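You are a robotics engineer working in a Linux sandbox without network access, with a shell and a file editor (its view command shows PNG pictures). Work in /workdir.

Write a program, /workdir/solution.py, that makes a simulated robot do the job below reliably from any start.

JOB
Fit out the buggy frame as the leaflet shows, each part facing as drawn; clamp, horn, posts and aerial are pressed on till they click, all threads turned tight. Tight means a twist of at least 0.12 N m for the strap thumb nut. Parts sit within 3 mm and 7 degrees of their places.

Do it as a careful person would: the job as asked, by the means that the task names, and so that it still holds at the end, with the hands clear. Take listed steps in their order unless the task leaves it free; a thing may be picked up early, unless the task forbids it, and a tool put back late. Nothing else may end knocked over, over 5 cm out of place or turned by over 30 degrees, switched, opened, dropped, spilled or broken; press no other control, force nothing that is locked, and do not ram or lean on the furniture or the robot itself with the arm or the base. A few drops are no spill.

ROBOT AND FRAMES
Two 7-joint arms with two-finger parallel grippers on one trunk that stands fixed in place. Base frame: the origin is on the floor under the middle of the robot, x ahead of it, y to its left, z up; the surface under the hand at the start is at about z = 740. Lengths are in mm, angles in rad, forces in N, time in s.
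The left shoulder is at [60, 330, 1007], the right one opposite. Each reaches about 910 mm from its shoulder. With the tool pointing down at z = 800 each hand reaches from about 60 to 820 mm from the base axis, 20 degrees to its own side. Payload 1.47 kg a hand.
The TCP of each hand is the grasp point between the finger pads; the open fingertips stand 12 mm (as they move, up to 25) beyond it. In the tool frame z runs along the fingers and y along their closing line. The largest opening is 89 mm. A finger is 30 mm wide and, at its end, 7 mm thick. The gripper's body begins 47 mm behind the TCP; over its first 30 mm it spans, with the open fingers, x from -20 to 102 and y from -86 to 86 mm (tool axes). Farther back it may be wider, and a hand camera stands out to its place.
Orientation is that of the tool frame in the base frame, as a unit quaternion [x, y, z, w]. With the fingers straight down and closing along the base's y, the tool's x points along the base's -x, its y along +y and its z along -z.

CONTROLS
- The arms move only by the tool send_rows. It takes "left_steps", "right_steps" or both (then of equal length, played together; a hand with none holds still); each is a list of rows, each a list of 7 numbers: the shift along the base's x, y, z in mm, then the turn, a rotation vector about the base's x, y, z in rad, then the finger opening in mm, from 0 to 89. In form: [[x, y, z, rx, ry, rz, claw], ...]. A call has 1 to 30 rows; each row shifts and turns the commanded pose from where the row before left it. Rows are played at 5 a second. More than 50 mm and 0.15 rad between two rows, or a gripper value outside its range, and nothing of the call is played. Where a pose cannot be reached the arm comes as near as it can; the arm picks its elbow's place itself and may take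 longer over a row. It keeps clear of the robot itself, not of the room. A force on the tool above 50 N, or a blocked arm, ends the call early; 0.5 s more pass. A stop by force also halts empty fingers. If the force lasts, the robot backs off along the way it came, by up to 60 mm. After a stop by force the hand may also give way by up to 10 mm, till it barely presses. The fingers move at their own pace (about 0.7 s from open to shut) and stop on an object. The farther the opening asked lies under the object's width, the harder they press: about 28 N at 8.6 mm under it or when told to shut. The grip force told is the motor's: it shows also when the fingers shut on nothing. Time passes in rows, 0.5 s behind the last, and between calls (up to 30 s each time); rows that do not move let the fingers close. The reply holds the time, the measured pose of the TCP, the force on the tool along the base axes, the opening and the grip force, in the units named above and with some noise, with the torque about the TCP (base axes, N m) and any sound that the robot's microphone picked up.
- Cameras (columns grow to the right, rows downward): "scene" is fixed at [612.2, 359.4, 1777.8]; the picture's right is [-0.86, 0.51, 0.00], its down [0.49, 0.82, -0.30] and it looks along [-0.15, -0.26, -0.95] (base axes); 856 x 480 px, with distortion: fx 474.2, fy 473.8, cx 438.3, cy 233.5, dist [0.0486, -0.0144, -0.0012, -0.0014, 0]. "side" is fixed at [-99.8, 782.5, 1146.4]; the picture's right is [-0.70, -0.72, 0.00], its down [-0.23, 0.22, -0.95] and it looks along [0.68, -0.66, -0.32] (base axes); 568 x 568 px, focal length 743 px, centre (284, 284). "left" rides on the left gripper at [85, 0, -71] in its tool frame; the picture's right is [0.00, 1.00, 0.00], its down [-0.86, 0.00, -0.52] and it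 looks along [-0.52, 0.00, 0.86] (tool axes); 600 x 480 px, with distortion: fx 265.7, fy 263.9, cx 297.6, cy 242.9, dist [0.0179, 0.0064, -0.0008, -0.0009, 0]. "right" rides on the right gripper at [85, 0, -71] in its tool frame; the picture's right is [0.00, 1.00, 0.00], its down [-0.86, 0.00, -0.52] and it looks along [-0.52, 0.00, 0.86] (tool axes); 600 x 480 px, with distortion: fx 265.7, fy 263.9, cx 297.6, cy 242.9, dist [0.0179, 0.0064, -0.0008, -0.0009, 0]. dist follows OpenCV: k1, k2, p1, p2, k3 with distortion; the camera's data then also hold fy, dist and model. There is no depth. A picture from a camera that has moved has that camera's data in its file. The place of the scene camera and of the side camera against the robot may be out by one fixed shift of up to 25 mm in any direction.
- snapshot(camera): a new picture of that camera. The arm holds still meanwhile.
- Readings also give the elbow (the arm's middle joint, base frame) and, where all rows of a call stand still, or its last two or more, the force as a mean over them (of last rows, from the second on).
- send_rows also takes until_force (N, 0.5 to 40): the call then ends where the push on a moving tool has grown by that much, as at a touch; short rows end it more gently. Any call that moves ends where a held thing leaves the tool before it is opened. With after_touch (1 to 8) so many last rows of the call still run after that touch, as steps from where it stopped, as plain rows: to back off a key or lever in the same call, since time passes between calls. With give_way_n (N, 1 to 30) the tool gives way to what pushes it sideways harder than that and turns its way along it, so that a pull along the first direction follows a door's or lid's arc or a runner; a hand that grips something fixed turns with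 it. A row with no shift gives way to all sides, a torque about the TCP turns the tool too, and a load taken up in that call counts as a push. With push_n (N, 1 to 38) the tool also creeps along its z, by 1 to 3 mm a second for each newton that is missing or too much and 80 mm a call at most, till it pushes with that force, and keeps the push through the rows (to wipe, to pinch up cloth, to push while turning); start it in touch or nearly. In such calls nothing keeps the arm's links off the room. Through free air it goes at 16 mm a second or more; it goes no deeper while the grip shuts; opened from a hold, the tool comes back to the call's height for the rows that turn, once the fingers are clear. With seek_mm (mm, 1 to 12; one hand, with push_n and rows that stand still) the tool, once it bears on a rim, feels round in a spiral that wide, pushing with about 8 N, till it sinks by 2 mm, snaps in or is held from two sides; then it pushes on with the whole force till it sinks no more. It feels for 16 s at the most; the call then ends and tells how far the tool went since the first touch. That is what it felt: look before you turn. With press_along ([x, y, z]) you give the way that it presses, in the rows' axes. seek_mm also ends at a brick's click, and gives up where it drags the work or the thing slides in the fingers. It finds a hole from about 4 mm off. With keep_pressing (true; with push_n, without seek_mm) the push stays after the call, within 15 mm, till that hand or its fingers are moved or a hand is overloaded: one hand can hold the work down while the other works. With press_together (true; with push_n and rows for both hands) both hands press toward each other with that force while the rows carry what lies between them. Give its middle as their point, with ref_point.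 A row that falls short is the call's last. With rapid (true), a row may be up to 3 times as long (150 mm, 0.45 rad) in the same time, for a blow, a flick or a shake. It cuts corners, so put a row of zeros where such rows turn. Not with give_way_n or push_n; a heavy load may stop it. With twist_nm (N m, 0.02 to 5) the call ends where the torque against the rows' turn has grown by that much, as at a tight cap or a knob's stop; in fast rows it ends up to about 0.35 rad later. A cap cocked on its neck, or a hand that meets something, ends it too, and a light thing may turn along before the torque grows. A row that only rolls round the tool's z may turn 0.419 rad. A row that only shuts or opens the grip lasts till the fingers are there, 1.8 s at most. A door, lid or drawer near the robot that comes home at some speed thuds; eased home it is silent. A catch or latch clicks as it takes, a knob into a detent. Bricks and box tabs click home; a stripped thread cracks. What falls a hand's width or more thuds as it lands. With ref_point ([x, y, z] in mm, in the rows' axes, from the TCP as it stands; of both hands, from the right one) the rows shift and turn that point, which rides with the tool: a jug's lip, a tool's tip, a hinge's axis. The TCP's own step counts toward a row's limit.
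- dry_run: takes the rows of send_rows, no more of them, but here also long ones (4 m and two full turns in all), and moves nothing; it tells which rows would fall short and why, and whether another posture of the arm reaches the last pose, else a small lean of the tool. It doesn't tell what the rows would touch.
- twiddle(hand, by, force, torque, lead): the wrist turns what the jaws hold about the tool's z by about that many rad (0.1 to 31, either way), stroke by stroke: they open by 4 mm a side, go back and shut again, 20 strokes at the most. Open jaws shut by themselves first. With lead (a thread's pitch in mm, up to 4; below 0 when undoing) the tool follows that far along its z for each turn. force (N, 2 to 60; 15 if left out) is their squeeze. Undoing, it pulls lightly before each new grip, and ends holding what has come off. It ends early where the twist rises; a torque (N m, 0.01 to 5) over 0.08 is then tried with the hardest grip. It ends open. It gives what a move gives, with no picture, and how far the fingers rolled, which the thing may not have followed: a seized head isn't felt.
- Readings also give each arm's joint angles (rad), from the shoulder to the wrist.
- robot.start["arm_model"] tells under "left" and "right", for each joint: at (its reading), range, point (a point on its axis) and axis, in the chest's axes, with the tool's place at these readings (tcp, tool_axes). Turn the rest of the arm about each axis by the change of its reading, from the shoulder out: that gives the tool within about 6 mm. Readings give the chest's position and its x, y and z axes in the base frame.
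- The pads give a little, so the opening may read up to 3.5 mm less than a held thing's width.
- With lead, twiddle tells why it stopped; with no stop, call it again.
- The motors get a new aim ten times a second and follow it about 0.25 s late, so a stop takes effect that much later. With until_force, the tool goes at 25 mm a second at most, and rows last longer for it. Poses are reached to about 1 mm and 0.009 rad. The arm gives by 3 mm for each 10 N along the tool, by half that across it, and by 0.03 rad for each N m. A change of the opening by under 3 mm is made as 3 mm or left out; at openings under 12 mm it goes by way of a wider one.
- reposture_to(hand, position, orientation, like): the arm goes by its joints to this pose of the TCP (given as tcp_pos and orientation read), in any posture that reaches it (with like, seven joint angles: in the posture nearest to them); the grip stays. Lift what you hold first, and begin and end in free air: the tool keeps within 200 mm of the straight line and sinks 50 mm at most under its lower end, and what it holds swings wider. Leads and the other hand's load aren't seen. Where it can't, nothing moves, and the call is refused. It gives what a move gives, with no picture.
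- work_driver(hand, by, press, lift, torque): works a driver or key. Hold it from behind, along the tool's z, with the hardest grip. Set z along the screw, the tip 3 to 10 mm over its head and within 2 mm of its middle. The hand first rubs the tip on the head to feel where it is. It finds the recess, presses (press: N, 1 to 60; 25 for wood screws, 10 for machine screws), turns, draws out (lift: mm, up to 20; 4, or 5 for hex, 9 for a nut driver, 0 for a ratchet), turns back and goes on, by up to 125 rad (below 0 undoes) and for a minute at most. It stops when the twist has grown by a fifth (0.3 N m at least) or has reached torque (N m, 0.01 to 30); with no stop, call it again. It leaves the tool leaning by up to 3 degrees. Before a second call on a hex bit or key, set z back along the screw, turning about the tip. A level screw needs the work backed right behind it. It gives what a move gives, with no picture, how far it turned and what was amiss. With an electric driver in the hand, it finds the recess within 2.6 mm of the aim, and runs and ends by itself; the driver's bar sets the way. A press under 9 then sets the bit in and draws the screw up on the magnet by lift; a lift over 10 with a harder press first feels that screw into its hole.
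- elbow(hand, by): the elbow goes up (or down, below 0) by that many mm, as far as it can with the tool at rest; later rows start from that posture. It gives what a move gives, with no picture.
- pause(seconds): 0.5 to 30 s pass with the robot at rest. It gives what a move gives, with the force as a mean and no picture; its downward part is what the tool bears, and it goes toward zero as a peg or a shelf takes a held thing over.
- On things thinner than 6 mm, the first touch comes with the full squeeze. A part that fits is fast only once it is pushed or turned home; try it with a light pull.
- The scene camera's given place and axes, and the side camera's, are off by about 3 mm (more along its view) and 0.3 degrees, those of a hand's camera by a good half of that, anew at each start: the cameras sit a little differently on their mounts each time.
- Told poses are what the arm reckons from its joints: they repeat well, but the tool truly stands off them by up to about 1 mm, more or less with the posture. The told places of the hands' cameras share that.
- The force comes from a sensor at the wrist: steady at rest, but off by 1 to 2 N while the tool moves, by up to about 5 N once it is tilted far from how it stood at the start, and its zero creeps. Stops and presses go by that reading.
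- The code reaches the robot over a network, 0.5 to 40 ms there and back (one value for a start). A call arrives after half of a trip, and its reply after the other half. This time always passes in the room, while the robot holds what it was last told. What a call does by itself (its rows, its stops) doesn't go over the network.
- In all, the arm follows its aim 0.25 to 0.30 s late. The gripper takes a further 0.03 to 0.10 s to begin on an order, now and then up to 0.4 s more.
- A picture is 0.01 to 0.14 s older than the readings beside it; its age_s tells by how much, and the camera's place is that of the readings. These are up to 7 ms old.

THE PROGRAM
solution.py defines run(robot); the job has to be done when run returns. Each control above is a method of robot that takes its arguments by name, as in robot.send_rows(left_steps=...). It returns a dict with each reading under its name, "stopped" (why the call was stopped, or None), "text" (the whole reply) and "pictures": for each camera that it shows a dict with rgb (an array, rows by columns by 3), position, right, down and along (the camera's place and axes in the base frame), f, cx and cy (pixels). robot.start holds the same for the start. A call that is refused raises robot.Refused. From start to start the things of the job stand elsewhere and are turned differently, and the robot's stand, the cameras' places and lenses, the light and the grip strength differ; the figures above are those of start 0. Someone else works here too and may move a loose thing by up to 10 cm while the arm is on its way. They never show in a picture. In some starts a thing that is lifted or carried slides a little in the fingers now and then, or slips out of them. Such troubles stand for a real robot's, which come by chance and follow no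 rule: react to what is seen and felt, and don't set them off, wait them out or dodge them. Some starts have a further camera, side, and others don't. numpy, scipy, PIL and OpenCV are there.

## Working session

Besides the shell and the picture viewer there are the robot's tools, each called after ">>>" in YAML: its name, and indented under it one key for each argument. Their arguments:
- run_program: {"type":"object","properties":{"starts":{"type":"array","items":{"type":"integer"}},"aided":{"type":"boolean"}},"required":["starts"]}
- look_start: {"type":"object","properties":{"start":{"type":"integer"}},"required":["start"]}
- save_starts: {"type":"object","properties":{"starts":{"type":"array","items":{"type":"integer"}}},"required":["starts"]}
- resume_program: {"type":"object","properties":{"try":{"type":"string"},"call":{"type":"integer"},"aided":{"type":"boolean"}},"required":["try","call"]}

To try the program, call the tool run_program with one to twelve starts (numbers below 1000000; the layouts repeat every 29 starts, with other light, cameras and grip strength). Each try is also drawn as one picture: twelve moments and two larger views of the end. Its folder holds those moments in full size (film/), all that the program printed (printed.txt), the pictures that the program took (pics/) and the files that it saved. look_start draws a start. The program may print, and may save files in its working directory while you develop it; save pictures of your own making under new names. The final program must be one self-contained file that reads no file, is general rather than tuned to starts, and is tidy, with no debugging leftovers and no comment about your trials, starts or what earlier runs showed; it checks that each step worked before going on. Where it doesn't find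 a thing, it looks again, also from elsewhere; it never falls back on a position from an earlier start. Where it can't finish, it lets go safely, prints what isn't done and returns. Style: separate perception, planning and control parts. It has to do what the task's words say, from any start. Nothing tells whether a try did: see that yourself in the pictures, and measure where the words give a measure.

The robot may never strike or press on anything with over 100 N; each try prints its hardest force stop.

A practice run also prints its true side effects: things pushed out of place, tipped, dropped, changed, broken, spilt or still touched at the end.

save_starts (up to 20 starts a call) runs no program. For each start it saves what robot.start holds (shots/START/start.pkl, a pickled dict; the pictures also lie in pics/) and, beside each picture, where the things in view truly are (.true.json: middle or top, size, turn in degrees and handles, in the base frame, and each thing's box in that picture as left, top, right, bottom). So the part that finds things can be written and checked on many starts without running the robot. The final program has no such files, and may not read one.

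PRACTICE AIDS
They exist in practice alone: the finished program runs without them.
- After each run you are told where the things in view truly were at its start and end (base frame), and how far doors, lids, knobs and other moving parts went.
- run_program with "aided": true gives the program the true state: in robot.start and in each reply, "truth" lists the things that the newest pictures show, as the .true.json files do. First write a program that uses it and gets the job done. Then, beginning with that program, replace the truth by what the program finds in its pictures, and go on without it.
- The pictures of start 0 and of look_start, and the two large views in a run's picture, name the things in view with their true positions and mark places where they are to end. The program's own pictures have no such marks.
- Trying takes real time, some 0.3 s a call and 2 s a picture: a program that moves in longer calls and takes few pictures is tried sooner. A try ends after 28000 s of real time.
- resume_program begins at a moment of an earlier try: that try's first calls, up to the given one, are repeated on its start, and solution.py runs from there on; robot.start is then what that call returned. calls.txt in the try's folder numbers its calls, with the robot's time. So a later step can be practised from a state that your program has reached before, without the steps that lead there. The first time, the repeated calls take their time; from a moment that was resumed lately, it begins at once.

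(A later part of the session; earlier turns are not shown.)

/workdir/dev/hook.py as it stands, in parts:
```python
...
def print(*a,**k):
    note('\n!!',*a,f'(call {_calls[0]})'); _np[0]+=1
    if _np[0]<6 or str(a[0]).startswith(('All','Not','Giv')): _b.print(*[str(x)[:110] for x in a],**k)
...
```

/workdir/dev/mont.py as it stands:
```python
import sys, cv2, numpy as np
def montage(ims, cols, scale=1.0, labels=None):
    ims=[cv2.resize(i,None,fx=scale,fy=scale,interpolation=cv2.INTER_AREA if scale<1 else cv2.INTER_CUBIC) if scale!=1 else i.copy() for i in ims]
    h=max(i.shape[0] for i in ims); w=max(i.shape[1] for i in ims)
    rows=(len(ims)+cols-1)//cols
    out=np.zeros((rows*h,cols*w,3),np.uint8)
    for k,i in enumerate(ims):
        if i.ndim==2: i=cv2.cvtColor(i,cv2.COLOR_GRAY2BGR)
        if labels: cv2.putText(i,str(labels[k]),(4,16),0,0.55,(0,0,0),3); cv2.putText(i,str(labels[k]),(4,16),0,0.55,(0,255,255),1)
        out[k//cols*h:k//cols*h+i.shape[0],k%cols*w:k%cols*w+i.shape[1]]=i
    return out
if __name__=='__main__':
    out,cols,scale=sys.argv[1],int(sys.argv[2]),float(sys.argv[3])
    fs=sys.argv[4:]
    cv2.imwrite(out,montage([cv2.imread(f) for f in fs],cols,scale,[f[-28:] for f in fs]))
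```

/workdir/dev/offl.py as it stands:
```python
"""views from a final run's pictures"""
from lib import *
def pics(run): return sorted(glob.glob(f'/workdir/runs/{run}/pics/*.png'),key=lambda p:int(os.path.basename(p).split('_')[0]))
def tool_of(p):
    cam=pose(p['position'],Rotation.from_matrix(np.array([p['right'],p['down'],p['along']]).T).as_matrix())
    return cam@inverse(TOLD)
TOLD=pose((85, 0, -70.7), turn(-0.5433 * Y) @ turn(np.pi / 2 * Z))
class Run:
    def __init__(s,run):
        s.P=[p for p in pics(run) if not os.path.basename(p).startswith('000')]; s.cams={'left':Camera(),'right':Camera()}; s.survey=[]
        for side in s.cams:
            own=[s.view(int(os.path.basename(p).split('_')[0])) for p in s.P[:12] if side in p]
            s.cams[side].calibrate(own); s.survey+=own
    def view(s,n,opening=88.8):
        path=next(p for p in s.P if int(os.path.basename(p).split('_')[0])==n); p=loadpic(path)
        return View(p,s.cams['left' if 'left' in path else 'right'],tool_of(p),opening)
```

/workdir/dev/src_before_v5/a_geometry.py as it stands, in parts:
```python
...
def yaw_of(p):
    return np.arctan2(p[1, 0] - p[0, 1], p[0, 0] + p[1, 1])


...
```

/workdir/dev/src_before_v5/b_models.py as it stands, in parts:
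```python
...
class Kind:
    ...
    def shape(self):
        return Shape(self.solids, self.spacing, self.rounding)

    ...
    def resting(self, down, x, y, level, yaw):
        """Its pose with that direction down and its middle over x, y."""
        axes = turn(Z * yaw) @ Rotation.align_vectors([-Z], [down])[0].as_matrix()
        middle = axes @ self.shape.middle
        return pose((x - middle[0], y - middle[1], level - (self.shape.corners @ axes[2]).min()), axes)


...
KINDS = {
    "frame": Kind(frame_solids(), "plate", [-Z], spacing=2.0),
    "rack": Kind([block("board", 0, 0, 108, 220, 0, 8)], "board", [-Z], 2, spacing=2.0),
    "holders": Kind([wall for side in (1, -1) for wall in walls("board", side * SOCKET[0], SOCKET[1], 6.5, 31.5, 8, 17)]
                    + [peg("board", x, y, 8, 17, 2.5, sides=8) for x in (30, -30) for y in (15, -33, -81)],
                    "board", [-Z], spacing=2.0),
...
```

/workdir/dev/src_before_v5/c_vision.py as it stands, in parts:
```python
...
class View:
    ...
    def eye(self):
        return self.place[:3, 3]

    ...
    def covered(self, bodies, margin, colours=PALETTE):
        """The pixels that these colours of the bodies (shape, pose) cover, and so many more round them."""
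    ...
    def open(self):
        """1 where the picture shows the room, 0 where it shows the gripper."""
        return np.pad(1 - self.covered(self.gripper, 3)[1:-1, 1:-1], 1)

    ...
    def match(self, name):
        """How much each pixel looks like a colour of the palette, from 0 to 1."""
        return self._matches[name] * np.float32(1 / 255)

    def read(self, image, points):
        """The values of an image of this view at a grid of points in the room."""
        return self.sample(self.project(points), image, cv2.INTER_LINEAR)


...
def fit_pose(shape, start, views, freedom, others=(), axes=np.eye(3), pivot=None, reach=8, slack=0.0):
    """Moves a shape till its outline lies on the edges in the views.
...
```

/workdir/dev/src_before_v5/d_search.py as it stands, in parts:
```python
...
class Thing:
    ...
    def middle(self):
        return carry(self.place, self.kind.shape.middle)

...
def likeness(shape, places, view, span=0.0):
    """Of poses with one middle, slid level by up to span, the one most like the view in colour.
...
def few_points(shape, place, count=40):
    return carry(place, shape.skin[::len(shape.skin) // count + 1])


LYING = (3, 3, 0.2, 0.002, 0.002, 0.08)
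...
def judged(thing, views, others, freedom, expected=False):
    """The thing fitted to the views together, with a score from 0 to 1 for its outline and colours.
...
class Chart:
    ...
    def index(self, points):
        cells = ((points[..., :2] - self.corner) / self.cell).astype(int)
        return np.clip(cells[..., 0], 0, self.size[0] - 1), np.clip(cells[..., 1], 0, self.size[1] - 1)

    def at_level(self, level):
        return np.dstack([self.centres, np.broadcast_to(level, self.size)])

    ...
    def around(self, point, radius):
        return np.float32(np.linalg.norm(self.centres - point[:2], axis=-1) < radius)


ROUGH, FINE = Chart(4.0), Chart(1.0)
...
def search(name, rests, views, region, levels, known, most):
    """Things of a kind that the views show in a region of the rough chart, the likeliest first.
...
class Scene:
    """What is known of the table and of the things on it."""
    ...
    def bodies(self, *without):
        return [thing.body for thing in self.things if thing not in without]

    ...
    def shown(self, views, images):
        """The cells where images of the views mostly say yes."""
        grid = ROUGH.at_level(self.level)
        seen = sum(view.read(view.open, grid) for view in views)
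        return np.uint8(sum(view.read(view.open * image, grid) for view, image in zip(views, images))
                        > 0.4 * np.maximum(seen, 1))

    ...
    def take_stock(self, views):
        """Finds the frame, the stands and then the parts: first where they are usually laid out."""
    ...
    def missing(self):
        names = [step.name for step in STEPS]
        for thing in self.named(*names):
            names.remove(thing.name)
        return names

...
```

```bash
cd /workdir; sed -n 236,468p dev/src/d_search.py
```

```text
    def index(self, points):
        cells = ((points[..., :2] - self.corner) / self.cell).astype(int)
        return np.clip(cells[..., 0], 0, self.size[0] - 1), np.clip(cells[..., 1], 0, self.size[1] - 1)

    def at_level(self, level):
        return np.dstack([self.centres, np.broadcast_to(level, self.size)])

    def grown(self, image, by):
        width = 2 * int(round(by / self.cell)) + 1
        return cv2.dilate(image, cv2.getStructuringElement(cv2.MORPH_ELLIPSE, (width, width)))

    def blurred(self, image, by):
        return cv2.GaussianBlur(image, (0, 0), by / self.cell)

    def heights(self, bodies, level):
        """The height of the highest body over each cell."""
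        heights = np.full(self.size, level, np.float32)
        solids = [carry(place, np.vstack([s.bottom, s.top])) for shape, place in bodies for s in shape.solids]
        for corners in sorted(solids, key=lambda corners: corners[:, 2].max()):
            cells = np.rint(16 * ((corners[:, :2] - self.corner) / self.cell - 0.5)).astype(np.int32)
            cv2.fillConvexPoly(heights, cv2.convexHull(cells[:, ::-1].copy()), corners[:, 2].max(), shift=4)
        return heights

    def shrunk(self, image, by):
        return image.max() - self.grown(image.max() - image, by)

    def patches(self, image, area):
        """The connected patches of an image that are larger than area."""
        _, labels, stats, _ = cv2.connectedComponentsWithStats(image, connectivity=4)
        return image * (stats[labels, cv2.CC_STAT_AREA] * self.cell ** 2 > area)

    def around(self, point, radius):
        return np.float32(np.linalg.norm(self.centres - point[:2], axis=-1) < radius)


ROUGH, FINE = Chart(4.0), Chart(1.0)
CLUTTER = 45  # the height taken for things that are not known


def search(name, rests, views, region, levels, known, most):
    """Things of a kind that the views show in a region of the rough chart, the likeliest first.

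    levels holds the height that a thing would rest at over each cell, known the other bodies.
    """
    kind, guesses = KINDS[name], []
    shape = kind.shape
    alike = GREYS if kind.key in GREYS else [kind.key]
    unknown = [view.open * (1 - view.covered(known, 1, alike)) for view in views]
    evidences = {}
    for down in rests:
        lying = kind.resting(down, 0, 0, 0, 0)
        keyed = carry(lying, shape.skin[shape.skin_colours == COLOUR_NAMES.index(kind.key)])
        height = 5 * round(np.median(keyed[:, 2]) / 5)
        if height not in evidences:
            grid = ROUGH.at_level(levels + height)
            evidences[height] = region * (
                sum(view.read(view.match(kind.key) * mask, grid) for view, mask in zip(views, unknown))
                / np.maximum(sum(view.read(view.open, grid) for view in views), 1))
        reach = np.linalg.norm(carry(lying, shape.corners)[:, :2], axis=1).max()
        spread = max(0.8 * np.sqrt(keyed[:, :2].var(0).sum()), 5)
        bumps = ROUGH.blurred(evidences[height], spread) - ROUGH.blurred(evidences[height], 2 * spread)
        peaks = np.argwhere((bumps == ROUGH.grown(bumps, 8)) & (bumps > max(0.02, 0.15 * bumps.max())))
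        period = 2 * np.pi
        if abs(unit(down)[2]) > 0.999:
            period /= kind.turns if kind.turns < ROUND else np.inf
        yaws = np.linspace(0, period, int(period * reach / (3 * shape.grain)) + 1, endpoint=False)
        for cell in sorted(map(tuple, peaks), key=lambda cell: -bumps[cell])[:most]:
            places = [kind.resting(down, *ROUGH.centres[cell], levels[cell], yaw) for yaw in yaws]
            span = 0.4 * reach + np.hypot(*keyed.mean(0)[:2]) + 8
            for view in best_views(few_points(shape, places[0]), views, 2):
                score, place = likeness(shape, places, view, span)
                guesses.append(Thing(name, place, score))
    guesses.sort(key=lambda thing: -thing.score)
    found = []
    for guess in guesses[:6]:
        near = best_views(few_points(shape, guess.place), views, 3)
        if near and guess.score > max(0.25, 0.6 * guesses[0].score):
            fits = sorted((judged(guess, [view], known, LYING) for view in near), key=lambda thing: -thing.score)
            found.append(Thing(name, fits[0].place, np.mean([thing.score for thing in fits[:2]])))
    return sorted(found, key=lambda thing: -thing.score)


def overlap(a, b):
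    """The share of the smaller of two things that lies in or at the other, as seen from above."""
    a, b = sorted((a, b), key=lambda thing: thing.kind.shape.radius)
    hull = cv2.convexHull(np.float32(carry(b.place, b.kind.shape.corners)[:, :2]))
    return np.mean([cv2.pointPolygonTest(hull, (x, y), False) > 0 for x, y, _ in few_points(*a.body)])


class Scene:
    """What is known of the table and of the things on it."""

    def __init__(self, views, level):
        self.level, self.things, self.leaflets = level, [], []
        self.lost = {}    # for each name, the places where such a thing went missing
        self.haunts = []  # the part in work as it lay and as it is to sit: dropped there, it may fall in
        self.unknown = np.full(ROUGH.size, level, np.float32)
        self.bare = self.bare_table(views)
        self.top = cv2.fillConvexPoly(np.zeros_like(self.bare), cv2.convexHull(cv2.findNonZero(self.bare)), 1)

    def bodies(self, *without):
        return [thing.body for thing in self.things if thing not in without]

    def named(self, *names):
        return [thing for thing in self.things if thing.name in names]

    def forget(self, thing):
        self.things.remove(thing)
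        self.lost.setdefault(thing.name, []).append(thing.middle)

    def seat(self, step):
        """Where a step's part has to end; the horn goes where the servo really sits."""
        if step.name == "horn":
            servo = self.named("servo")[0].place
            return pose(carry(servo, SPLINE), self.named("frame")[0].place[:3, :3])
        return self.named("frame")[0].place @ step.seat

    def shown(self, views, images):
        """The cells where images of the views mostly say yes."""
        grid = ROUGH.at_level(self.level)
        seen = sum(view.read(view.open, grid) for view in views)
        return np.uint8(sum(view.read(view.open * image, grid) for view, image in zip(views, images))
                        > 0.4 * np.maximum(seen, 1))

    def bare_table(self, views):
        """The cells where the views show the table, or where known things hide it."""
        bare = self.shown(views, [np.maximum(view.match("table") - view.match("white"),
                                             view.covered(self.bodies() + self.leaflets, 3)) for view in views])
        return ROUGH.patches(cv2.morphologyEx(bare, cv2.MORPH_OPEN, np.ones((3, 3))), 1e5)

    def spot(self, wanted, views, region, least, usual=True):
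        """Those of the wanted things (names, repeated as often as they occur) that the views show."""
        wanted, known = list(wanted), self.bodies()
        bases = self.named("rack", "cradle") if usual else self.things
        levels = ROUGH.heights([thing.body for thing in bases], self.level)
        found = [thing for name in dict.fromkeys(wanted) for thing in search(
            name, KINDS[name].rests[:KINDS[name].usual if usual else None], views, region, levels, known, 8)]
        spotted = []
        for thing in sorted(found, key=lambda thing: -thing.score):
            rivals = spotted + [other for other in self.things if other.kind.key == thing.kind.key]
            if thing.name in wanted and thing.score > least and all(overlap(thing, other) < 0.3 for other in rivals):
                wanted.remove(thing.name)
                spotted.append(thing)
        return spotted

    def add(self, things):
        """Takes things in; they account for what was not known where they lie."""
        self.things += things
        explained = ROUGH.grown(ROUGH.heights([thing.body for thing in things], 0), 20) > 0
        self.unknown[explained & (self.unknown <= self.level + CLUTTER)] = self.level
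        return things

    def find(self, wanted, views, region, least, usual=True):
        """Takes in those of the wanted things that the views show."""
        return self.add(self.spot(wanted, views, region, least, usual))

    def take_stock(self, views):
        """Finds the frame, the stands and then the parts: first where they are usually laid out."""
        for name in ("frame", "rack", "cradle"):
            self.find([name], views, self.top, 0.45)
        self.find_leaflets(views)
        self.map_table(views)
        racked = ROUGH.heights([thing.body for thing in self.named("rack")], 0) > 0
        self.find([name for name in self.missing() if name in RACKED], views, racked, 0.45)
        for rack, stay in itertools.product(self.named("rack"), self.named(*STAYS)[:1]):
            x, y, _ = carry(inverse(rack.place), stay.middle)
            from_stay = flat_pose(x, y, 0, np.pi * (y < 0)) @ pose((-np.sign(x * y) * SOCKET[0], -SOCKET[1], 0))
            self.things.append(Thing("holders", rack.place @ from_stay))
        for frame in self.named("frame"):
            near = self.usable * ROUGH.around(frame.middle, 460)
            near *= np.abs(ROUGH.centres[..., 1] - frame.middle[1]) < 380
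            for region, least in ((near, 0.6), (self.usable, 0.65), (near, 0.5)):
                self.find(self.missing(), views, region, least)
        self.map_table(views)

    def missing(self):
        names = [step.name for step in STEPS]
        for thing in self.named(*names):
            names.remove(thing.name)
        return names

    def find_leaflets(self, views):
        """Finds the leaflets' stands, each by a straight stretch of the near edge of all that is paper."""
        paper = self.shown(views, [view.match("white") * (1 - view.covered(self.bodies(), 3)) for view in views])
        paper = ROUGH.grown(ROUGH.shrunk(ROUGH.grown(paper * ROUGH.shrunk(self.top, 20), 12), 20), 8)
        paper = ROUGH.patches(paper, 22000)
        columns = np.flatnonzero(paper.any(0))
        front = ROUGH.at_level(self.level)[paper.argmax(0)[columns], columns]
        while len(front):
            lines = []
            for yaw in np.radians(np.arange(-30, 30, 0.5)):
                depth, along, _ = (front @ turn(Z * yaw)).T
                near = depth[np.maximum(6 - np.abs(depth - depth[:, None]), 0).sum(1).argmax()]
                on = np.flatnonzero(np.abs(depth - near) < 6)
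                on = max(np.split(on, np.flatnonzero(np.diff(along[on]) > 60) + 1), key=len)
                lines.append(((6 - np.abs(depth[on] - near)).sum(), yaw, near, on, along[on]))
            _, yaw, near, on, along = max(lines, key=lambda line: line[0])
            if len(on) * ROUGH.cell < 120:
                break
            self.leaflets.append((leaflet_shape(along.min() - 4, along.max() + 4),
                                  pose(self.level * Z, turn(Z * yaw)) @ pose((near - 4) * X)))
            front = np.delete(front, np.s_[on[0]:on[-1] + 1], 0)

    def map_table(self, views):
        """Marks where things may lie, and guesses the height of all that is not known."""
        self.bare = self.bare_table(views)
        self.usable = ROUGH.grown(ROUGH.shrunk(ROUGH.grown(self.bare, 44), 44), 16)
        self.unknown = np.float32(self.level + CLUTTER * (1 - self.bare) * ROUGH.shrunk(self.top, 20))
        for shape, place in self.leaflets:
            depth, along, _ = carry(inverse(place), ROUGH.at_level(self.level)).transpose(2, 0, 1)
            under = (depth > 0) & (along > shape.lows[0, 1]) & (along < shape.highs[0, 1])
            self.unknown[under] = self.level + np.minimum(10 + LEAFLET_SLOPE * depth[under], LEAFLET_HEIGHT)
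            self.usable[under] = 0

    def ground(self, thing):
        """The heights of the table and of the larger things that a thing might lie on."""
        larger = [other for other in self.things if other.kind.shape.radius > thing.kind.shape.radius]
        return ROUGH.heights([other.body for other in larger if thing.fallen or other.name != "holders"], self.level)

    def open_space(self, thing):
        """For each cell, how far the bare table reaches all round it, if a thing is thought away."""
        free = self.bare * ROUGH.shrunk(self.top, 12) * (self.unknown <= self.level)
        free[ROUGH.heights(self.bodies(thing), self.level) > self.level] = 0
        return cv2.distanceTransform(free, cv2.DIST_L2, 5) * ROUGH.cell

    def unsettled(self, thing):
        """Whether a thing is at the edge of another, so that it may lean."""
        ground, skin = self.ground(thing), carry(thing.place, thing.kind.shape.skin)
        cells, heights = ROUGH.index(skin), skin[:, 2]
        return ((heights - ROUGH.grown(ground, 4)[cells]).min() < -2
                or (heights - ground[cells])[heights < heights.min() + 3].max() > 5)
```

```bash
cd /workdir; cat > dev/t_244.py <<'E'
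from offl import *
R=Run('061_start244'); sc=Scene(R.survey,740.); sc.take_stock(R.survey)
print('missing',sc.missing())
for t in sc.things: print(t.name,t.middle.round(),round(t.score,2),end='; ')
p=np.array([310,-287,762.]); i=ROUGH.index(p); print('\ntop',sc.top[i],'usable',sc.usable[i],'unknown',sc.unknown[i])
K=KINDS['servo']; print(K.key,K.rests)
ims=[]
for v in R.survey+[R.view(n) for n in (42,45,49,113,116,120,145,155,158)]:
    sh=v.read(v.open,few_points(K.shape,K.resting(-Z,310,-287,740,np.radians(-136)))[None]).mean()
    if sh>.8 and (p-v.eye)@v.place[:3,2]>0:
        th=Thing('servo',K.resting(-Z,310,-287,740,np.radians(-136)))
        j=judged(th,[v],[],LYING); f=fit_pose(K.shape,th.place,[v],LYING,[v.gripper])
        print(v.eye.round(),'score %.2f share %.2f colours %.2f'%(j.score,f.share,likeness(K.shape,[f.place],v)[0]),[(t.middle.round(),round(t.score,2)) for t in search('servo',K.rests[:1],[v],ROUGH.around(p,100),np.full(ROUGH.size,740.),[],8)[:1]])
        ims.append(v)
pickle.dump(None,open('/tmp/x','wb'))
E
cd dev && python3 t_244.py; sed -n 1,60p src/c_vision.py | head -5; grep -n "PALETTE" -A14 src/b_models.py | head -30; grep -n "def match" -B22 -A16 src/c_vision.py; grep -n '"servo": Kind' -A6 src/b_models.py
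```

```text
missing []
frame [480. -70. 760.] 0.75; rack [ 484. -321.  744.] 0.79; cradle [549. 234. 744.] 0.83; short stay [ 560. -292.  767.] 0.88; aerial [ 495. -348.  796.] 0.85; post [ 447. -288.  778.] 0.85; post [ 447. -348.  778.] 0.83; tall stay [ 559. -348.  774.] 0.81; holders [ 487. -319.  752.] 0.0; buffer [411. 160. 749.] 0.93; nut [ 239. -394.  746.] 0.86; nut [ 635. -331.  746.] 0.85; horn [ 248. -240.  746.] 0.82; pack [289.  97. 752.] 0.82; receiver [438. 231. 749.] 0.8; motor [649. 293. 758.] 0.76; clamp [294. 254. 748.] 0.75; servo [ 310. -289.  762.] 0.75; controller [680. 212. 751.] 0.73; strap [341. -59. 749.] 0.61; brace [671. -33. 748.] 0.51; 
top 1 usable 1 unknown 740.0
purple [array([-0., -0., -1.]), array([0., 1., 0.]), array([-0., -1., -0.]), array([1., 0., 0.]), array([-1., -0., -0.]), (-0.29, 0, 1)]
[ 256. -129. 1052.] score 0.74 share 0.83 colours 0.66 [(array([ 312., -288.,  762.]), np.float64(0.74))]
[ 269. -344. 1052.] score 0.60 share 0.72 colours 0.51 []
[ 540. -214. 1071.] score 0.76 share 0.89 colours 0.65 [(array([ 310., -289.,  762.]), np.float64(0.76))]
[ 639. -130. 1140.] score 0.71 share 0.82 colours 0.61 [(array([ 310., -290.,  762.]), np.float64(0.71))]
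[ 639. -401. 1140.] score 0.76 share 0.88 colours 0.65 [(array([ 309., -288.,  762.]), np.float64(0.76))]
[492. 113. 975.] score 0.83 share 0.98 colours 0.70 [(array([ 310., -290.,  762.]), np.float64(0.83))]
[713.  82. 976.] score 0.39 share 0.59 colours 0.26 []
[219. 111. 975.] score 0.83 share 0.97 colours 0.72 [(array([ 311., -289.,  762.]), np.float64(0.83))]
[450. 124. 974.] score 0.85 share 0.98 colours 0.73 [(array([ 311., -290.,  762.]), np.float64(0.85))]
[713.  82. 975.] score 0.40 share 0.61 colours 0.26 []
[220. 112. 977.] score 0.84 share 0.98 colours 0.72 [(array([ 312., -289.,  762.]), np.float64(0.84))]
[ 209. -331. 1033.] score 0.73 share 0.93 colours 0.58 [(array([ 310., -288.,  762.]), np.float64(0.73))]
[451. 122. 975.] score 0.84 share 0.98 colours 0.73 [(array([ 311., -290.,  762.]), np.float64(0.84))]
# ======================================================================================
# Perception
# ======================================================================================

class Camera:
6:PALETTE = {
7-    "table": ((170, 150, 115), 0.5, 1.4), "black": ((58, 57, 55), 0.3, 1.7),
8-    "plate": ((130, 135, 137), 0.55, 1.2), "steel": ((175, 175, 172), 0.4, 1.5),
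9-    "white": ((185, 182, 173), 0.6, 1.4), "red": ((175, 45, 42), 0.4, 1.5),
10-    "green": ((52, 112, 58), 0.45, 1.6), "orange": ((190, 102, 42), 0.5, 1.4),
11-    "purple": ((105, 68, 145), 0.35, 1.5), "yellow": ((185, 150, 42), 0.45, 1.4),
12-    "blue": ((42, 92, 160), 0.4, 1.5), "lime": ((160, 170, 45), 0.5, 1.4),
13-    "brass": ((165, 120, 50), 0.5, 1.4), "board": ((140, 105, 70), 0.55, 1.2),
14-    "hole": ((20, 20, 20), 0.0, 3.0), "finger": ((35, 34, 32), 0.3, 1.7),
15-}
16-GREYS = ("black", "plate", "steel", "white")
17-VIVID = ("red", "green", "orange", "purple", "blue")
18:COLOUR_NAMES = list(PALETTE)
19:COLOURS = np.array([colour for colour, _, _ in PALETTE.values()], float)
20-# Colour steps are weighed so that a change of hue counts for more than a shadow.
21-_SHADE = unit(COLOURS[0])
22-CONTRAST = 2.0 * np.eye(3) - 1.3 * np.outer(_SHADE, _SHADE)
23-
24-
25-def block(colour, x, y, length, width, low, high, sharp=True):
26-    return box(colour, x - length / 2, x + length / 2, y - width / 2, y + width / 2, low, high, sharp)
27-
28-
29-def walls(colour, x, y, length, width, low, high, thick=2.5):
30-    """Four walls round a pocket of the given inner size."""
31-    return [wall for side in (0.5, -0.5) for wall in (
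32-        block(colour, x, y + side * (width + thick), length + 2 * thick, thick, low, high),
33-        block(colour, x + side * (length + thick), y, thick, width, low, high))]
95-        for shape, place in bodies:
96-            for solid in shape.solids:
97-                corners = carry(place, np.vstack([solid.bottom, solid.top]))
98-                corners = corners[(corners - self.eye) @ self.place[:3, 2] > 3]
99-                if len(corners) and solid.colour in colours:
100-                    hull = cv2.convexHull(np.clip(self.project(corners), -9999, 9999).astype(np.int32))
101-                    cv2.fillConvexPoly(mask, hull, 1)
102-        return cv2.dilate(mask, np.ones((2 * margin + 1,) * 2, np.uint8)).astype(np.float32)
103-
104-    @functools.cached_property
105-    def open(self):
106-        """1 where the picture shows the room, 0 where it shows the gripper."""
107-        return np.pad(1 - self.covered(self.gripper, 3)[1:-1, 1:-1], 1)
108-
109-    @functools.cached_property
110-    def _matches(self):
111-        smooth = cv2.GaussianBlur(self.rgb, (0, 0), 0.6)
112-        distances = [colour_distance(smooth, name) for name in PALETTE]
113-        nearest, softness = functools.reduce(np.minimum, distances), 3 + 0.045 * smooth.max(-1)
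114-        return {name: np.uint8(255 * np.exp((nearest - distance) / softness))
115-                for name, distance in zip(PALETTE, distances)}
116-
117:    def match(self, name):
118-        """How much each pixel looks like a colour of the palette, from 0 to 1."""
119-        return self._matches[name] * np.float32(1 / 255)
120-
121-    def read(self, image, points):
122-        """The values of an image of this view at a grid of points in the room."""
123-        return self.sample(self.project(points), image, cv2.INTER_LINEAR)
124-
125-
126-def cast(bodies, origin, rays):
127-    """First hits of rays on bodies (shape, pose): distance, colour and the body's number."""
128-    depth = np.full(len(rays), np.inf)
129-    colour, body = np.zeros(len(rays), int), np.full(len(rays), -1)
130-    for index, (shape, place) in enumerate(bodies):
131-        to = carry(place, shape.middle) - origin
132-        if (to @ to - np.maximum(rays @ to, 0) ** 2 < shape.radius ** 2).any():
133-            hit, solid = shape.cast(carry(inverse(place), origin), rays @ place[:3, :3])
145:    "servo": Kind([block("purple", 0, 0, 40, 20, 0, 25.6), block("black", 0, 0, 40, 20, 25.6, 35),
146-                   peg("black", 10, 0, 35, 37.7, 6.4), peg("brass", 10, 0, 37.7, 40.7, 2.5, sides=12),
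147-                   peg("brass", 10, 0, 40.7, 43.3, 2.5, 1, sides=12)],
148-                  "purple", [-Z, Y, -Y, X, -X, (-0.29, 0, 1)], 1, [((0, 0, 22), Y, 20), ((0, 0, 22), X, 40)]),
149-    "receiver": Kind([block("orange", 0, 0, 26, 30, 0, 18)]
150-                     + [block("black", x, y, 2.9, 6.9, 18, 18.1)
151-                        for x in (-7.5, -2.5, 2.5, 7.5) for y in (9.5, -9.5)],
```

```bash
cd /workdir; cat > dev/t_244.py <<'E'
from offl import *
import sys
R=Run(sys.argv[1]); sc=Scene(R.survey,740.); sc.take_stock(R.survey)
print([(s.lows[0,1].round(),s.highs[0,1].round(),p[:2,3].round(),round(np.degrees(yaw_of(p)))) for s,p in sc.leaflets])
paper = sc.shown(R.survey, [v.match("white") * (1 - v.covered(sc.bodies(), 3)) for v in R.survey])
g=ROUGH.at_level(740.); w=sum(v.read(v.open,g) for v in R.survey); rgb=np.dstack([sum(v.read(v.open*v.rgb[...,c].astype(np.float32),g) for v in R.survey)/np.maximum(w,1e-3) for c in (2,1,0)])
u=np.uint8(np.clip((sc.unknown-740)*2,0,255))
ims=[np.uint8(np.clip(rgb,0,255)),np.dstack([paper*255,sc.bare*200,sc.top*80]).astype(np.uint8),np.dstack([u,u,u])]
im=np.hstack([cv2.resize(i[::-1,::-1],None,fx=1.5,fy=1.5) for i in ims])
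row=np.hstack([cv2.resize(cv2.imread(R.P[k]),(im.shape[1]//3,int(im.shape[1]//3*0.8))) for k in (6,7,12)])
cv2.imwrite('/workdir/out/m.png',np.vstack([im[:,:row.shape[1]],row]))
E
cd dev && python3 t_244.py 061_start244; sed -n 5,92p src/c_vision.py
```

```text
[(np.float64(-641.0), np.float64(-297.0), array([248., -13.]), -3), (np.float64(-47.0), np.float64(97.0), array([647.,  57.]), 5), (np.float64(-185.0), np.float64(-25.0), array([248., -13.]), -3)]
class Camera:
    """A hand's camera: where it sits on the tool, and how it shows the table's colour."""

    def __init__(self):
        self.mount = pose((85, 0, -70.7), turn(-0.5433 * Y) @ turn(np.pi / 2 * Z))
        self.table = np.array([157.0, 140.0, 108.0])
        self.window = 0.13

    def balanced(self, rgb):
        """The picture with the table top brought to its usual colour."""
        some = rgb[:440:4, ::4].reshape(-1, 3) + 1.0
        off = np.abs(some / some[:, 1:2] - self.table / self.table[1]).max(1)
        table = some[(off < self.window) & (some[:, 1] > 70)]
        if len(table) > 300:
            brightness = np.median(table[:, 1])
            if self.window > 0.1:
                self.table, self.window = np.median(table, 0), 0.05
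            self.table = self.table * brightness / self.table[1]
        return (rgb * (COLOURS[0] / self.table)).astype(np.float32)

    def calibrate(self, views):
        """Finds the camera's true place from the outline of the open fingers in its views."""
        fingers = merged(gripper_bodies(np.eye(4), np.mean([view.opening for view in views])))
        still = [copy.copy(view) for view in views]
        for view in still:
            view.place = self.mount
        fit = fit_pose(fingers, np.eye(4), still, (2.5, 2.5, 2.5, 0.003, 0.003, 0.003),
                       pivot=self.mount[:3, 3], reach=14)
        self.mount = inverse(fit.place) @ self.mount
        for view in views:
            view.place = view.tool @ self.mount


def colour_distance(rgb, name):
    """How far pixels are from a colour of the palette, allowing for shade and, if it is vivid, for sheen."""
    colour, darkest, brightest = PALETTE[name]
    colour, sheen = np.float32(colour), 0
    if name in VIVID:
        pale = 1 - colour * colour.sum() / (colour @ colour)
        sheen = np.clip(rgb @ (pale / (pale @ pale)), 0, 50)
        rgb = rgb - sheen[..., None]
    miss = rgb - np.clip(rgb @ (colour / (colour @ colour)), darkest, brightest)[..., None] * colour
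    return np.sqrt(np.einsum("ijk,ijk->ij", miss, miss)) + 0.2 * sheen


class View:
    """One picture of a hand's camera, with that camera's place and the gripper before it."""

    def __init__(self, picture, camera, tool, opening):
        self.rgb = camera.balanced(np.asarray(picture["rgb"]))
        self.focal = np.array([picture["f"], picture.get("fy", picture["f"])])
        self.centre = np.array([picture["cx"], picture["cy"]])
        self.lens = np.array(picture.get("dist", np.zeros(5)), float)
        self.tool = tool
        self.place = self.tool @ camera.mount
        self.opening = opening
        self.gripper = gripper_bodies(self.tool, opening)

    @property
    def eye(self):
        return self.place[:3, 3]

    def project(self, points):
        local = (points - self.eye) @ self.place[:3, :3]
        depth = np.maximum(local[..., 2], 1.0)
        x, y = local[..., 0] / depth, local[..., 1] / depth
        k1, k2, p1, p2, k3 = self.lens
        r2 = np.minimum(x * x + y * y, 3.0)
        radial = 1 + r2 * (k1 + r2 * (k2 + r2 * k3))
        bent = np.stack([x * radial + 2 * p1 * x * y + p2 * (r2 + 2 * x * x),
                         y * radial + 2 * p2 * x * y + p1 * (r2 + 2 * y * y)], -1)
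        return bent * self.focal + self.centre

    def rays(self, pixels):
        plain = ((np.asarray(pixels, float) - self.centre) / self.focal).reshape(-1, 1, 2)
        plain = cv2.undistortPoints(plain, np.eye(3), self.lens).reshape(-1, 2)
        return unit(np.c_[plain, np.ones(len(plain))]) @ self.place[:3, :3].T

    def holds(self, pixels, margin=2):
        size = np.array(self.rgb.shape[1::-1])
        return np.all((pixels >= margin) & (pixels <= size - 1 - margin), -1)

    def sample(self, pixels, image=None, mode=cv2.INTER_CUBIC):
        pixels = np.asarray(pixels, np.float32)
        return cv2.remap(self.rgb if image is None else image, pixels[..., 0], pixels[..., 1], mode,
                         borderMode=cv2.BORDER_REPLICATE)

    def covered(self, bodies, margin, colours=PALETTE):
```

View /workdir/out/m.png

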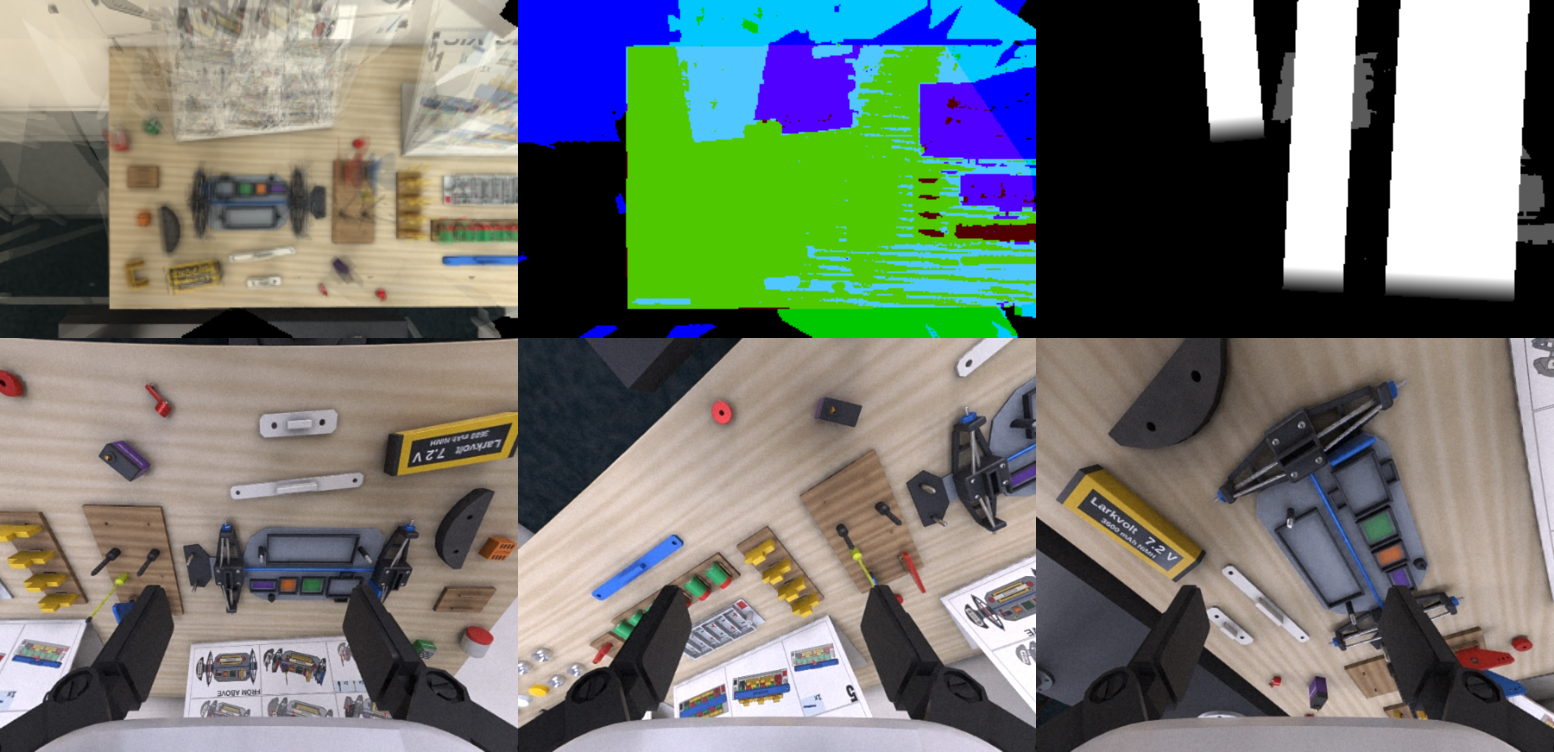

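```bash
cd /workdir; cat > dev/t_wb.py <<'E'
from lib import *
def first(d,side):
    P=sorted((p for p in glob.glob(d+f'/pics/*_{side}.png') if not os.path.basename(p).startswith('000')),key=lambda p:int(os.path.basename(p).split('_')[0]))
    return P[:6] if len(P)>=6 and int(os.path.basename(P[0]).split('_')[0])<45 else None
def shift(some,windows):
    hue=some/some[:,1:2]; t=np.array([157,140,108.])/140
    for w in windows: t=np.median(hue[(np.abs(hue-t).max(1)<w)&(some[:,1]>70)],0)
    return t
rows=[]
for d in sorted(glob.glob('/workdir/runs/0[3-6]*')):
    for side in ('left','right'):
        P=first(d,side)
        if not P: continue
        S=[cv2.imread(p)[...,::-1][:440:4,::4].reshape(-1,3)+1.0 for p in P]
        old=shift(S[0],[.13]); new=shift(S[0],[.25,.16,.1,.07,.05,.05]); al=[shift(s,[.25,.16,.1,.07,.05,.05]) for s in S]
        hue=S[0]/S[0][:,1:2]; share=((np.abs(hue-new).max(1)<.05)&(S[0][:,1]>70)).mean()
        rows.append((np.abs(old-new).max(),d[-12:],side,old[::2].round(3),new[::2].round(3),np.median(al,0)[::2].round(3),round(share,2),round(np.median(S[0][np.abs(hue-new).max(1)<.05,1]))))
print(len(rows)); A=np.array([r[4] for r in rows]); print(A.mean(0),A.std(0),A.min(0),A.max(0),'share min',min(r[6] for r in rows),'bright',min(r[7] for r in rows),max(r[7] for r in rows))
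for r in sorted(rows,key=lambda r:-r[0])[:10]: print(round(r[0],3),*r[1:])
print('first vs all',sorted((round(np.abs(r[4]-r[5]).max(),3),r[1],r[2]) for r in rows)[-6:])
E
cd dev && python3 t_wb.py
```

```text
88
[1.127 0.791] [0.037 0.034] [1.05  0.701] [1.234 0.928] share min 0.21 bright 112 178
0.05 061_start244 right [1.127 0.877] [1.097 0.928] [1.095 0.93 ] 0.47 150
0.022 060_start233 left [1.212 0.723] [1.234 0.701] [1.237 0.702] 0.3 134
0.018 053_start232 left [1.192 0.756] [1.207 0.739] [1.212 0.734] 0.3 157
0.018 055_start232 left [1.193 0.757] [1.206 0.739] [1.212 0.734] 0.3 157
0.012 061_start253 left [1.131 0.771] [1.141 0.76 ] [1.143 0.759] 0.26 132
0.011 060_start241 left [1.112 0.753] [1.121 0.742] [1.124 0.74 ] 0.31 148
0.01 060_start236 left [1.132 0.775] [1.14  0.765] [1.139 0.767] 0.26 124
0.01 055_start225 left [1.116 0.75 ] [1.123 0.74 ] [1.124 0.738] 0.44 134
0.01 061_start251 left [1.151 0.769] [1.161 0.76 ] [1.129 0.822] 0.42 145
0.01 053_start225 left [1.116 0.75 ] [1.123 0.74 ] [1.125 0.739] 0.44 133
first vs all [(np.float64(0.073), '053_start231', 'right'), (np.float64(0.125), '061_start246', 'left'), (np.float64(0.142), '059_start217', 'left'), (np.float64(0.144), '053_start230', 'left'), (np.float64(0.144), '059_start230', 'left'), (np.float64(0.149), '061_start254', 'left')]
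```

```bash
cd /workdir; cat >> dev/t_wb.py <<'E'
Q=[]
for r in rows:
    im=cv2.imread(first(glob.glob('/workdir/runs/'+r[1])[0],r[2])[0])[...,::-1]+1.0
    g=np.median(im[468:478,200:400].reshape(-1,3),0); Q.append(np.r_[r[4]/(g/g[1])[::2],g[1],(g/g[1])[::2]])
Q=np.array(Q); print('table/housing',Q.mean(0).round(3),Q.std(0).round(3),Q.min(0).round(3),Q.max(0).round(3))
print([ (r[1],r[2],q.round(2)) for r,q in zip(rows,Q) if np.abs(q[:2]-Q.mean(0)[:2]).max()>.05 or '244' in r[1]])
E
cd dev && python3 t_wb.py | tail -2
```

```text
table/housing [  1.094   0.823 138.773   1.03    0.962] [ 0.024  0.026 31.707  0.037  0.042] [ 1.033  0.763 72.     0.954  0.848] [  1.149   0.902 233.      1.141   1.101]
[('053_start228', 'left', array([  1.04,   0.88, 121.  ,   1.08,   0.93])), ('059_start228', 'left', array([  1.04,   0.88, 121.  ,   1.08,   0.93])), ('060_start233', 'right', array([  1.15,   0.77, 160.  ,   1.  ,   0.98])), ('060_start236', 'left', array([ 1.05,  0.87, 72.  ,  1.08,  0.88])), ('060_start236', 'right', array([  1.03,   0.9 , 104.  ,   1.09,   0.88])), ('060_start237', 'left', array([  1.04,   0.9 , 120.  ,   1.04,   0.87])), ('060_start238', 'right', array([  1.15,   0.77, 173.  ,   1.02,   0.97])), ('061_start244', 'left', array([  1.08,   0.84, 138.  ,   0.99,   1.01])), ('061_start244', 'right', array([  1.08,   0.84, 189.  ,   1.02,   1.1 ])), ('061_start247', 'left', array([  1.13,   0.76, 122.  ,   1.07,   0.97])), ('061_start247', 'right', array([ 1.15,  0.77, 88.  ,  1.03,  0.97]))]
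```

```bash
cd /workdir; python3 - <<'E'
import sys; sys.path.insert(0,'dev')
from ed import *
print(open('dev/ed.py').read())
E
P=runs/061_start243/pics; python3 dev/mont.py out/m.png 4 0.66 $P/{153,160,167,177,183,344,350,360,364,399,402,439}_*.png
```

```text
M='dev/src/b_models.py'; S='dev/src/d_search.py'; P='dev/src/e_planning.py'; C='dev/src/f_control.py'; V='dev/src/c_vision.py'; G='dev/src/a_geometry.py'
def sub(p,a,b,n=1):
    s=open(p).read(); assert s.count(a)>=1,(p,a); assert n==0 or s.count(a)==1,('many',a); open(p,'w').write(s.replace(a,b))
def span(p,a,b,new):
    s=open(p).read(); assert s.count(a)==1,(s.count(a),a); i=s.index(a); j=s.index(b,i+1); open(p,'w').write(s[:i]+new+s[j:])
```

View /workdir/out/m.png

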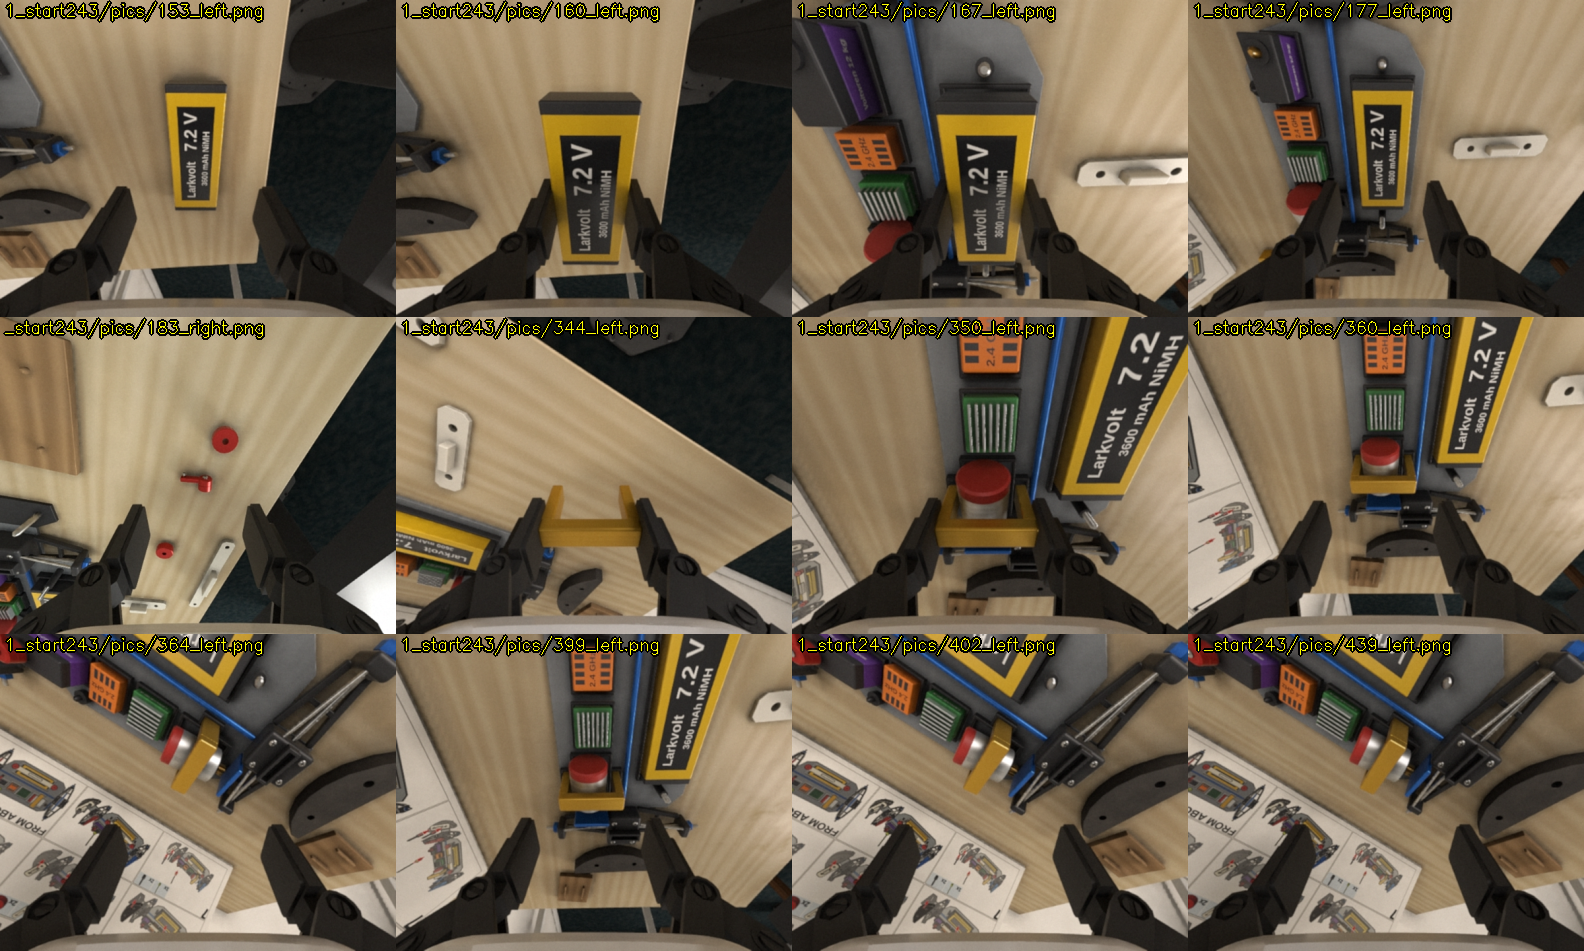

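```bash
cd /workdir; grep -n '"motor": Kind' -A7 dev/src/b_models.py; for r in 059_start211 059_start217 059_start224 059_start230 059_start227 055_start229; do echo "--$r"; awk '/^== /{f=($2=="motor:")} f' runs/$r/log.txt | grep -E "^== motor|seated|down|!!|held" | sed -E 's/#[0-9]+ frame [^;]*; //' | cut -c1-135 | grep -A9 -m1 "last True" | tail -7; done
```

```text
158:    "motor": Kind([peg("steel", 0, 0, -24.5, 16, 18, sides=32), peg("red", 0, 0, 16, 24.5, 18, sides=32),
159-                   peg("brass", 0, 0, -37.5, -30.5, 5.5, sides=12)],
160-                  "steel", [-X, Z], ROUND, [((0, 0, 0), Y, 36)], rounding=0.9, weight=1.8),
161-    "pack": Kind([block("yellow", 0, 0, 119.4, 46, 0, 23), block("black", 0, 0, 99.6, 29.8, 23, 23.1)]
162-                 + [block("black", x, 0, 6.3, 46, 0, 23) for x in (62.85, -62.85)],
163-                 "yellow", [-Z, Y, Z, X], 2, [((0, 0, 17), Y, 46)],
164-                 [((0, 0, 11.5), Z, 23), ((-30, 0, 17), Y, 46), ((-30, 0, 6), Y, 46), ((-30, 0, 11.5), Z, 23)],
165-                 rounding=0.8, weight=3.4),
--059_start211
held 0.58 0.3 -0.1 0.2 | -0.0 1.9 0.4; TRUE [-0.1 -0.2 -0.6] tilt 1/92 yaw -90.0/-90
held 0.59 -0.0 -0.0 -0.0 | -0.0 0.0 0.0; TRUE [ 0.1 -0.8 -0.8] tilt 1/90 yaw -89.0/-89
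over [0.3 0.3] down [0.1 0.2 1.2]
seated 0.70 3.4 -1.9 0.0 | 0.0 0.0 -0.3; TRUE [-0.1  0.4  0.5] tilt 11/90 yaw -90.0/90
#54 seated 0.72 3.5 -1.4 0.1 | 0.0 0.0 -0.1; TRUE [-0.2 -0.   0.5] tilt 11/90 yaw -90.0/90
!! motor: the motor is not home (call 223)
== motor: right w36.0 last True square True cost 2.4 t=356.1 [0, 0] grip 35.2 False
--059_start217
held 0.67 0.0 -0.0 0.0 | 0.0 -0.1 0.1; TRUE [-0.1  0.6 -0. ] tilt 1/90 yaw -90.0/90
over [-0.2 -0.1] down [0.1 0.5 0.5]
seated 0.71 3.5 0.4 -0.1 | 0.0 -0.0 -0.2; TRUE [ 0.3 -0.2  0.4] tilt 11/90 yaw -90.0/90
#50 seated 0.75 3.4 0.1 -0.0 | 0.0 -0.0 -0.2; TRUE [0.4 0.1 0.3] tilt 11/90 yaw -90.0/90
!! motor: the motor is not home (call 205)
== motor: left w36.0 last True square True cost 1.1 t=354.9 [0, 0] grip 35.1 False
weight 1.8 #54 held 0.76 0.2 -0.0 0.1 | 0.0 1.0 0.1; TRUE [ 0.2 -0.4 -0.1] tilt 11/91 yaw -90.0/-90
--059_start224
held 0.63 -0.2 -0.1 0.0 | -0.0 -0.4 0.2; TRUE [-0.8 -1.1  0.1] tilt 1/91 yaw -90.0/90
over [0.  0.3] down [ 0.8 -0.3  0.5]
seated 0.73 -2.6 0.2 -0.1 | -0.0 0.0 0.3; TRUE [-0.6 -1.  -0.1] tilt 11/90 yaw -90.0/90
#47 seated 0.74 -2.4 0.3 -0.0 | -0.0 0.0 0.2; TRUE [-0.8 -1.1 -0.1] tilt 11/90 yaw -90.0/90
!! motor: the motor is not home (call 199)
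== motor: left w36.0 last True square True cost 2.2 t=324.5 [0, 0] grip 35.1 False
weight 1.6 #51 held 0.69 0.8 0.2 -0.0 | 0.0 1.4 0.3; TRUE [-0.2  0.1 -1.2] tilt 11/91 yaw -90.0/90
--059_start230
held 0.52 0.0 -0.0 -0.0 | -0.0 0.0 0.1; TRUE [-0.3  0.3  0.4] tilt 1/90 yaw -90.0/90
held 0.50 0.0 0.0 0.0 | 0.0 0.1 -0.1; TRUE [-0.5 -0.4 -0.2] tilt 1/90 yaw -90.0/90
over [ 0.2 -0.1] down [ 0.5 -0.3 -0.3]
seated 0.64 -2.1 -1.7 0.0 | 0.0 0.0 0.1; TRUE [ 0.1 -0.3 -0.5] tilt 11/90 yaw -90.0/90
#40 seated 0.70 -2.0 -1.7 0.0 | 0.0 -0.0 0.0; TRUE [-0.  -0.3 -0.5] tilt 11/90 yaw -90.0/90
!! motor: the motor is not home (call 151)
== motor: left w36.0 last True square True cost 1.1 t=234.7 [0, 0] grip 35.3 False
--059_start227
weight 1.2 #58 held 0.63 -0.0 -0.3 0.1 | -0.0 0.2 0.5; TRUE [ 0.1 -0.2 -1.1] tilt 11/90 yaw -120.0/-121
held 0.72 0.1 0.1 0.0 | 0.0 0.1 -0.2; TRUE [-0.1  0.1 -1.1] tilt 12/90 yaw -90.0/-90
held 0.94 -0.6 0.2 0.8 | -0.0 0.2 -0.3; TRUE [ 0.2 -0.9  0.2] tilt 12/90 yaw -90.0/-89
held 0.82 0.7 -0.1 -0.7 | -0.0 0.2 -0.0; TRUE [-0.2  0.6  0.1] tilt 12/90 yaw -90.0/-90
held 0.95 -0.7 0.1 0.6 | -0.0 -0.2 0.1; TRUE [-0.1 -0.3  0.5] tilt 11/90 yaw -90.0/-90
over [-0.2  0. ] down [ 0.3 -0.2 -0.3]
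seated 0.81 0.3 -0.2 -0.2 | -0.0 -0.0 -0.1; TRUE [-0.1  0.1  0.2] tilt 11/90 yaw -90.0/90
--055_start229
== motor: left w36.0 last True square True cost 2.4 t=479.0 [11, 0] grip 35.5 False
weight 1.6 #62 held 0.31 0.6 -0.1 0.0 | -0.0 -0.9 -0.3; TRUE [-0.5 -0.1 -1. ] tilt 9/99 yaw 92.0/99
held 0.55 0.1 0.0 -0.0 | 0.0 1.8 0.3; TRUE [ 0.   0.  -0.8] tilt 6/92 yaw -91.0/-90
held 0.69 0.2 -0.1 0.0 | -0.0 0.0 -0.1; TRUE [-0.4  0.2 -0.6] tilt 6/90 yaw -90.0/-90
over [ 0.3 -0.5] down [ 0.3 -0.3  1.1]
seated 0.72 1.4 -1.1 -0.0 | 0.0 -0.0 -0.3; TRUE [ 0.2 -0.1  0.2] tilt 11/90 yaw -90.0/90
```

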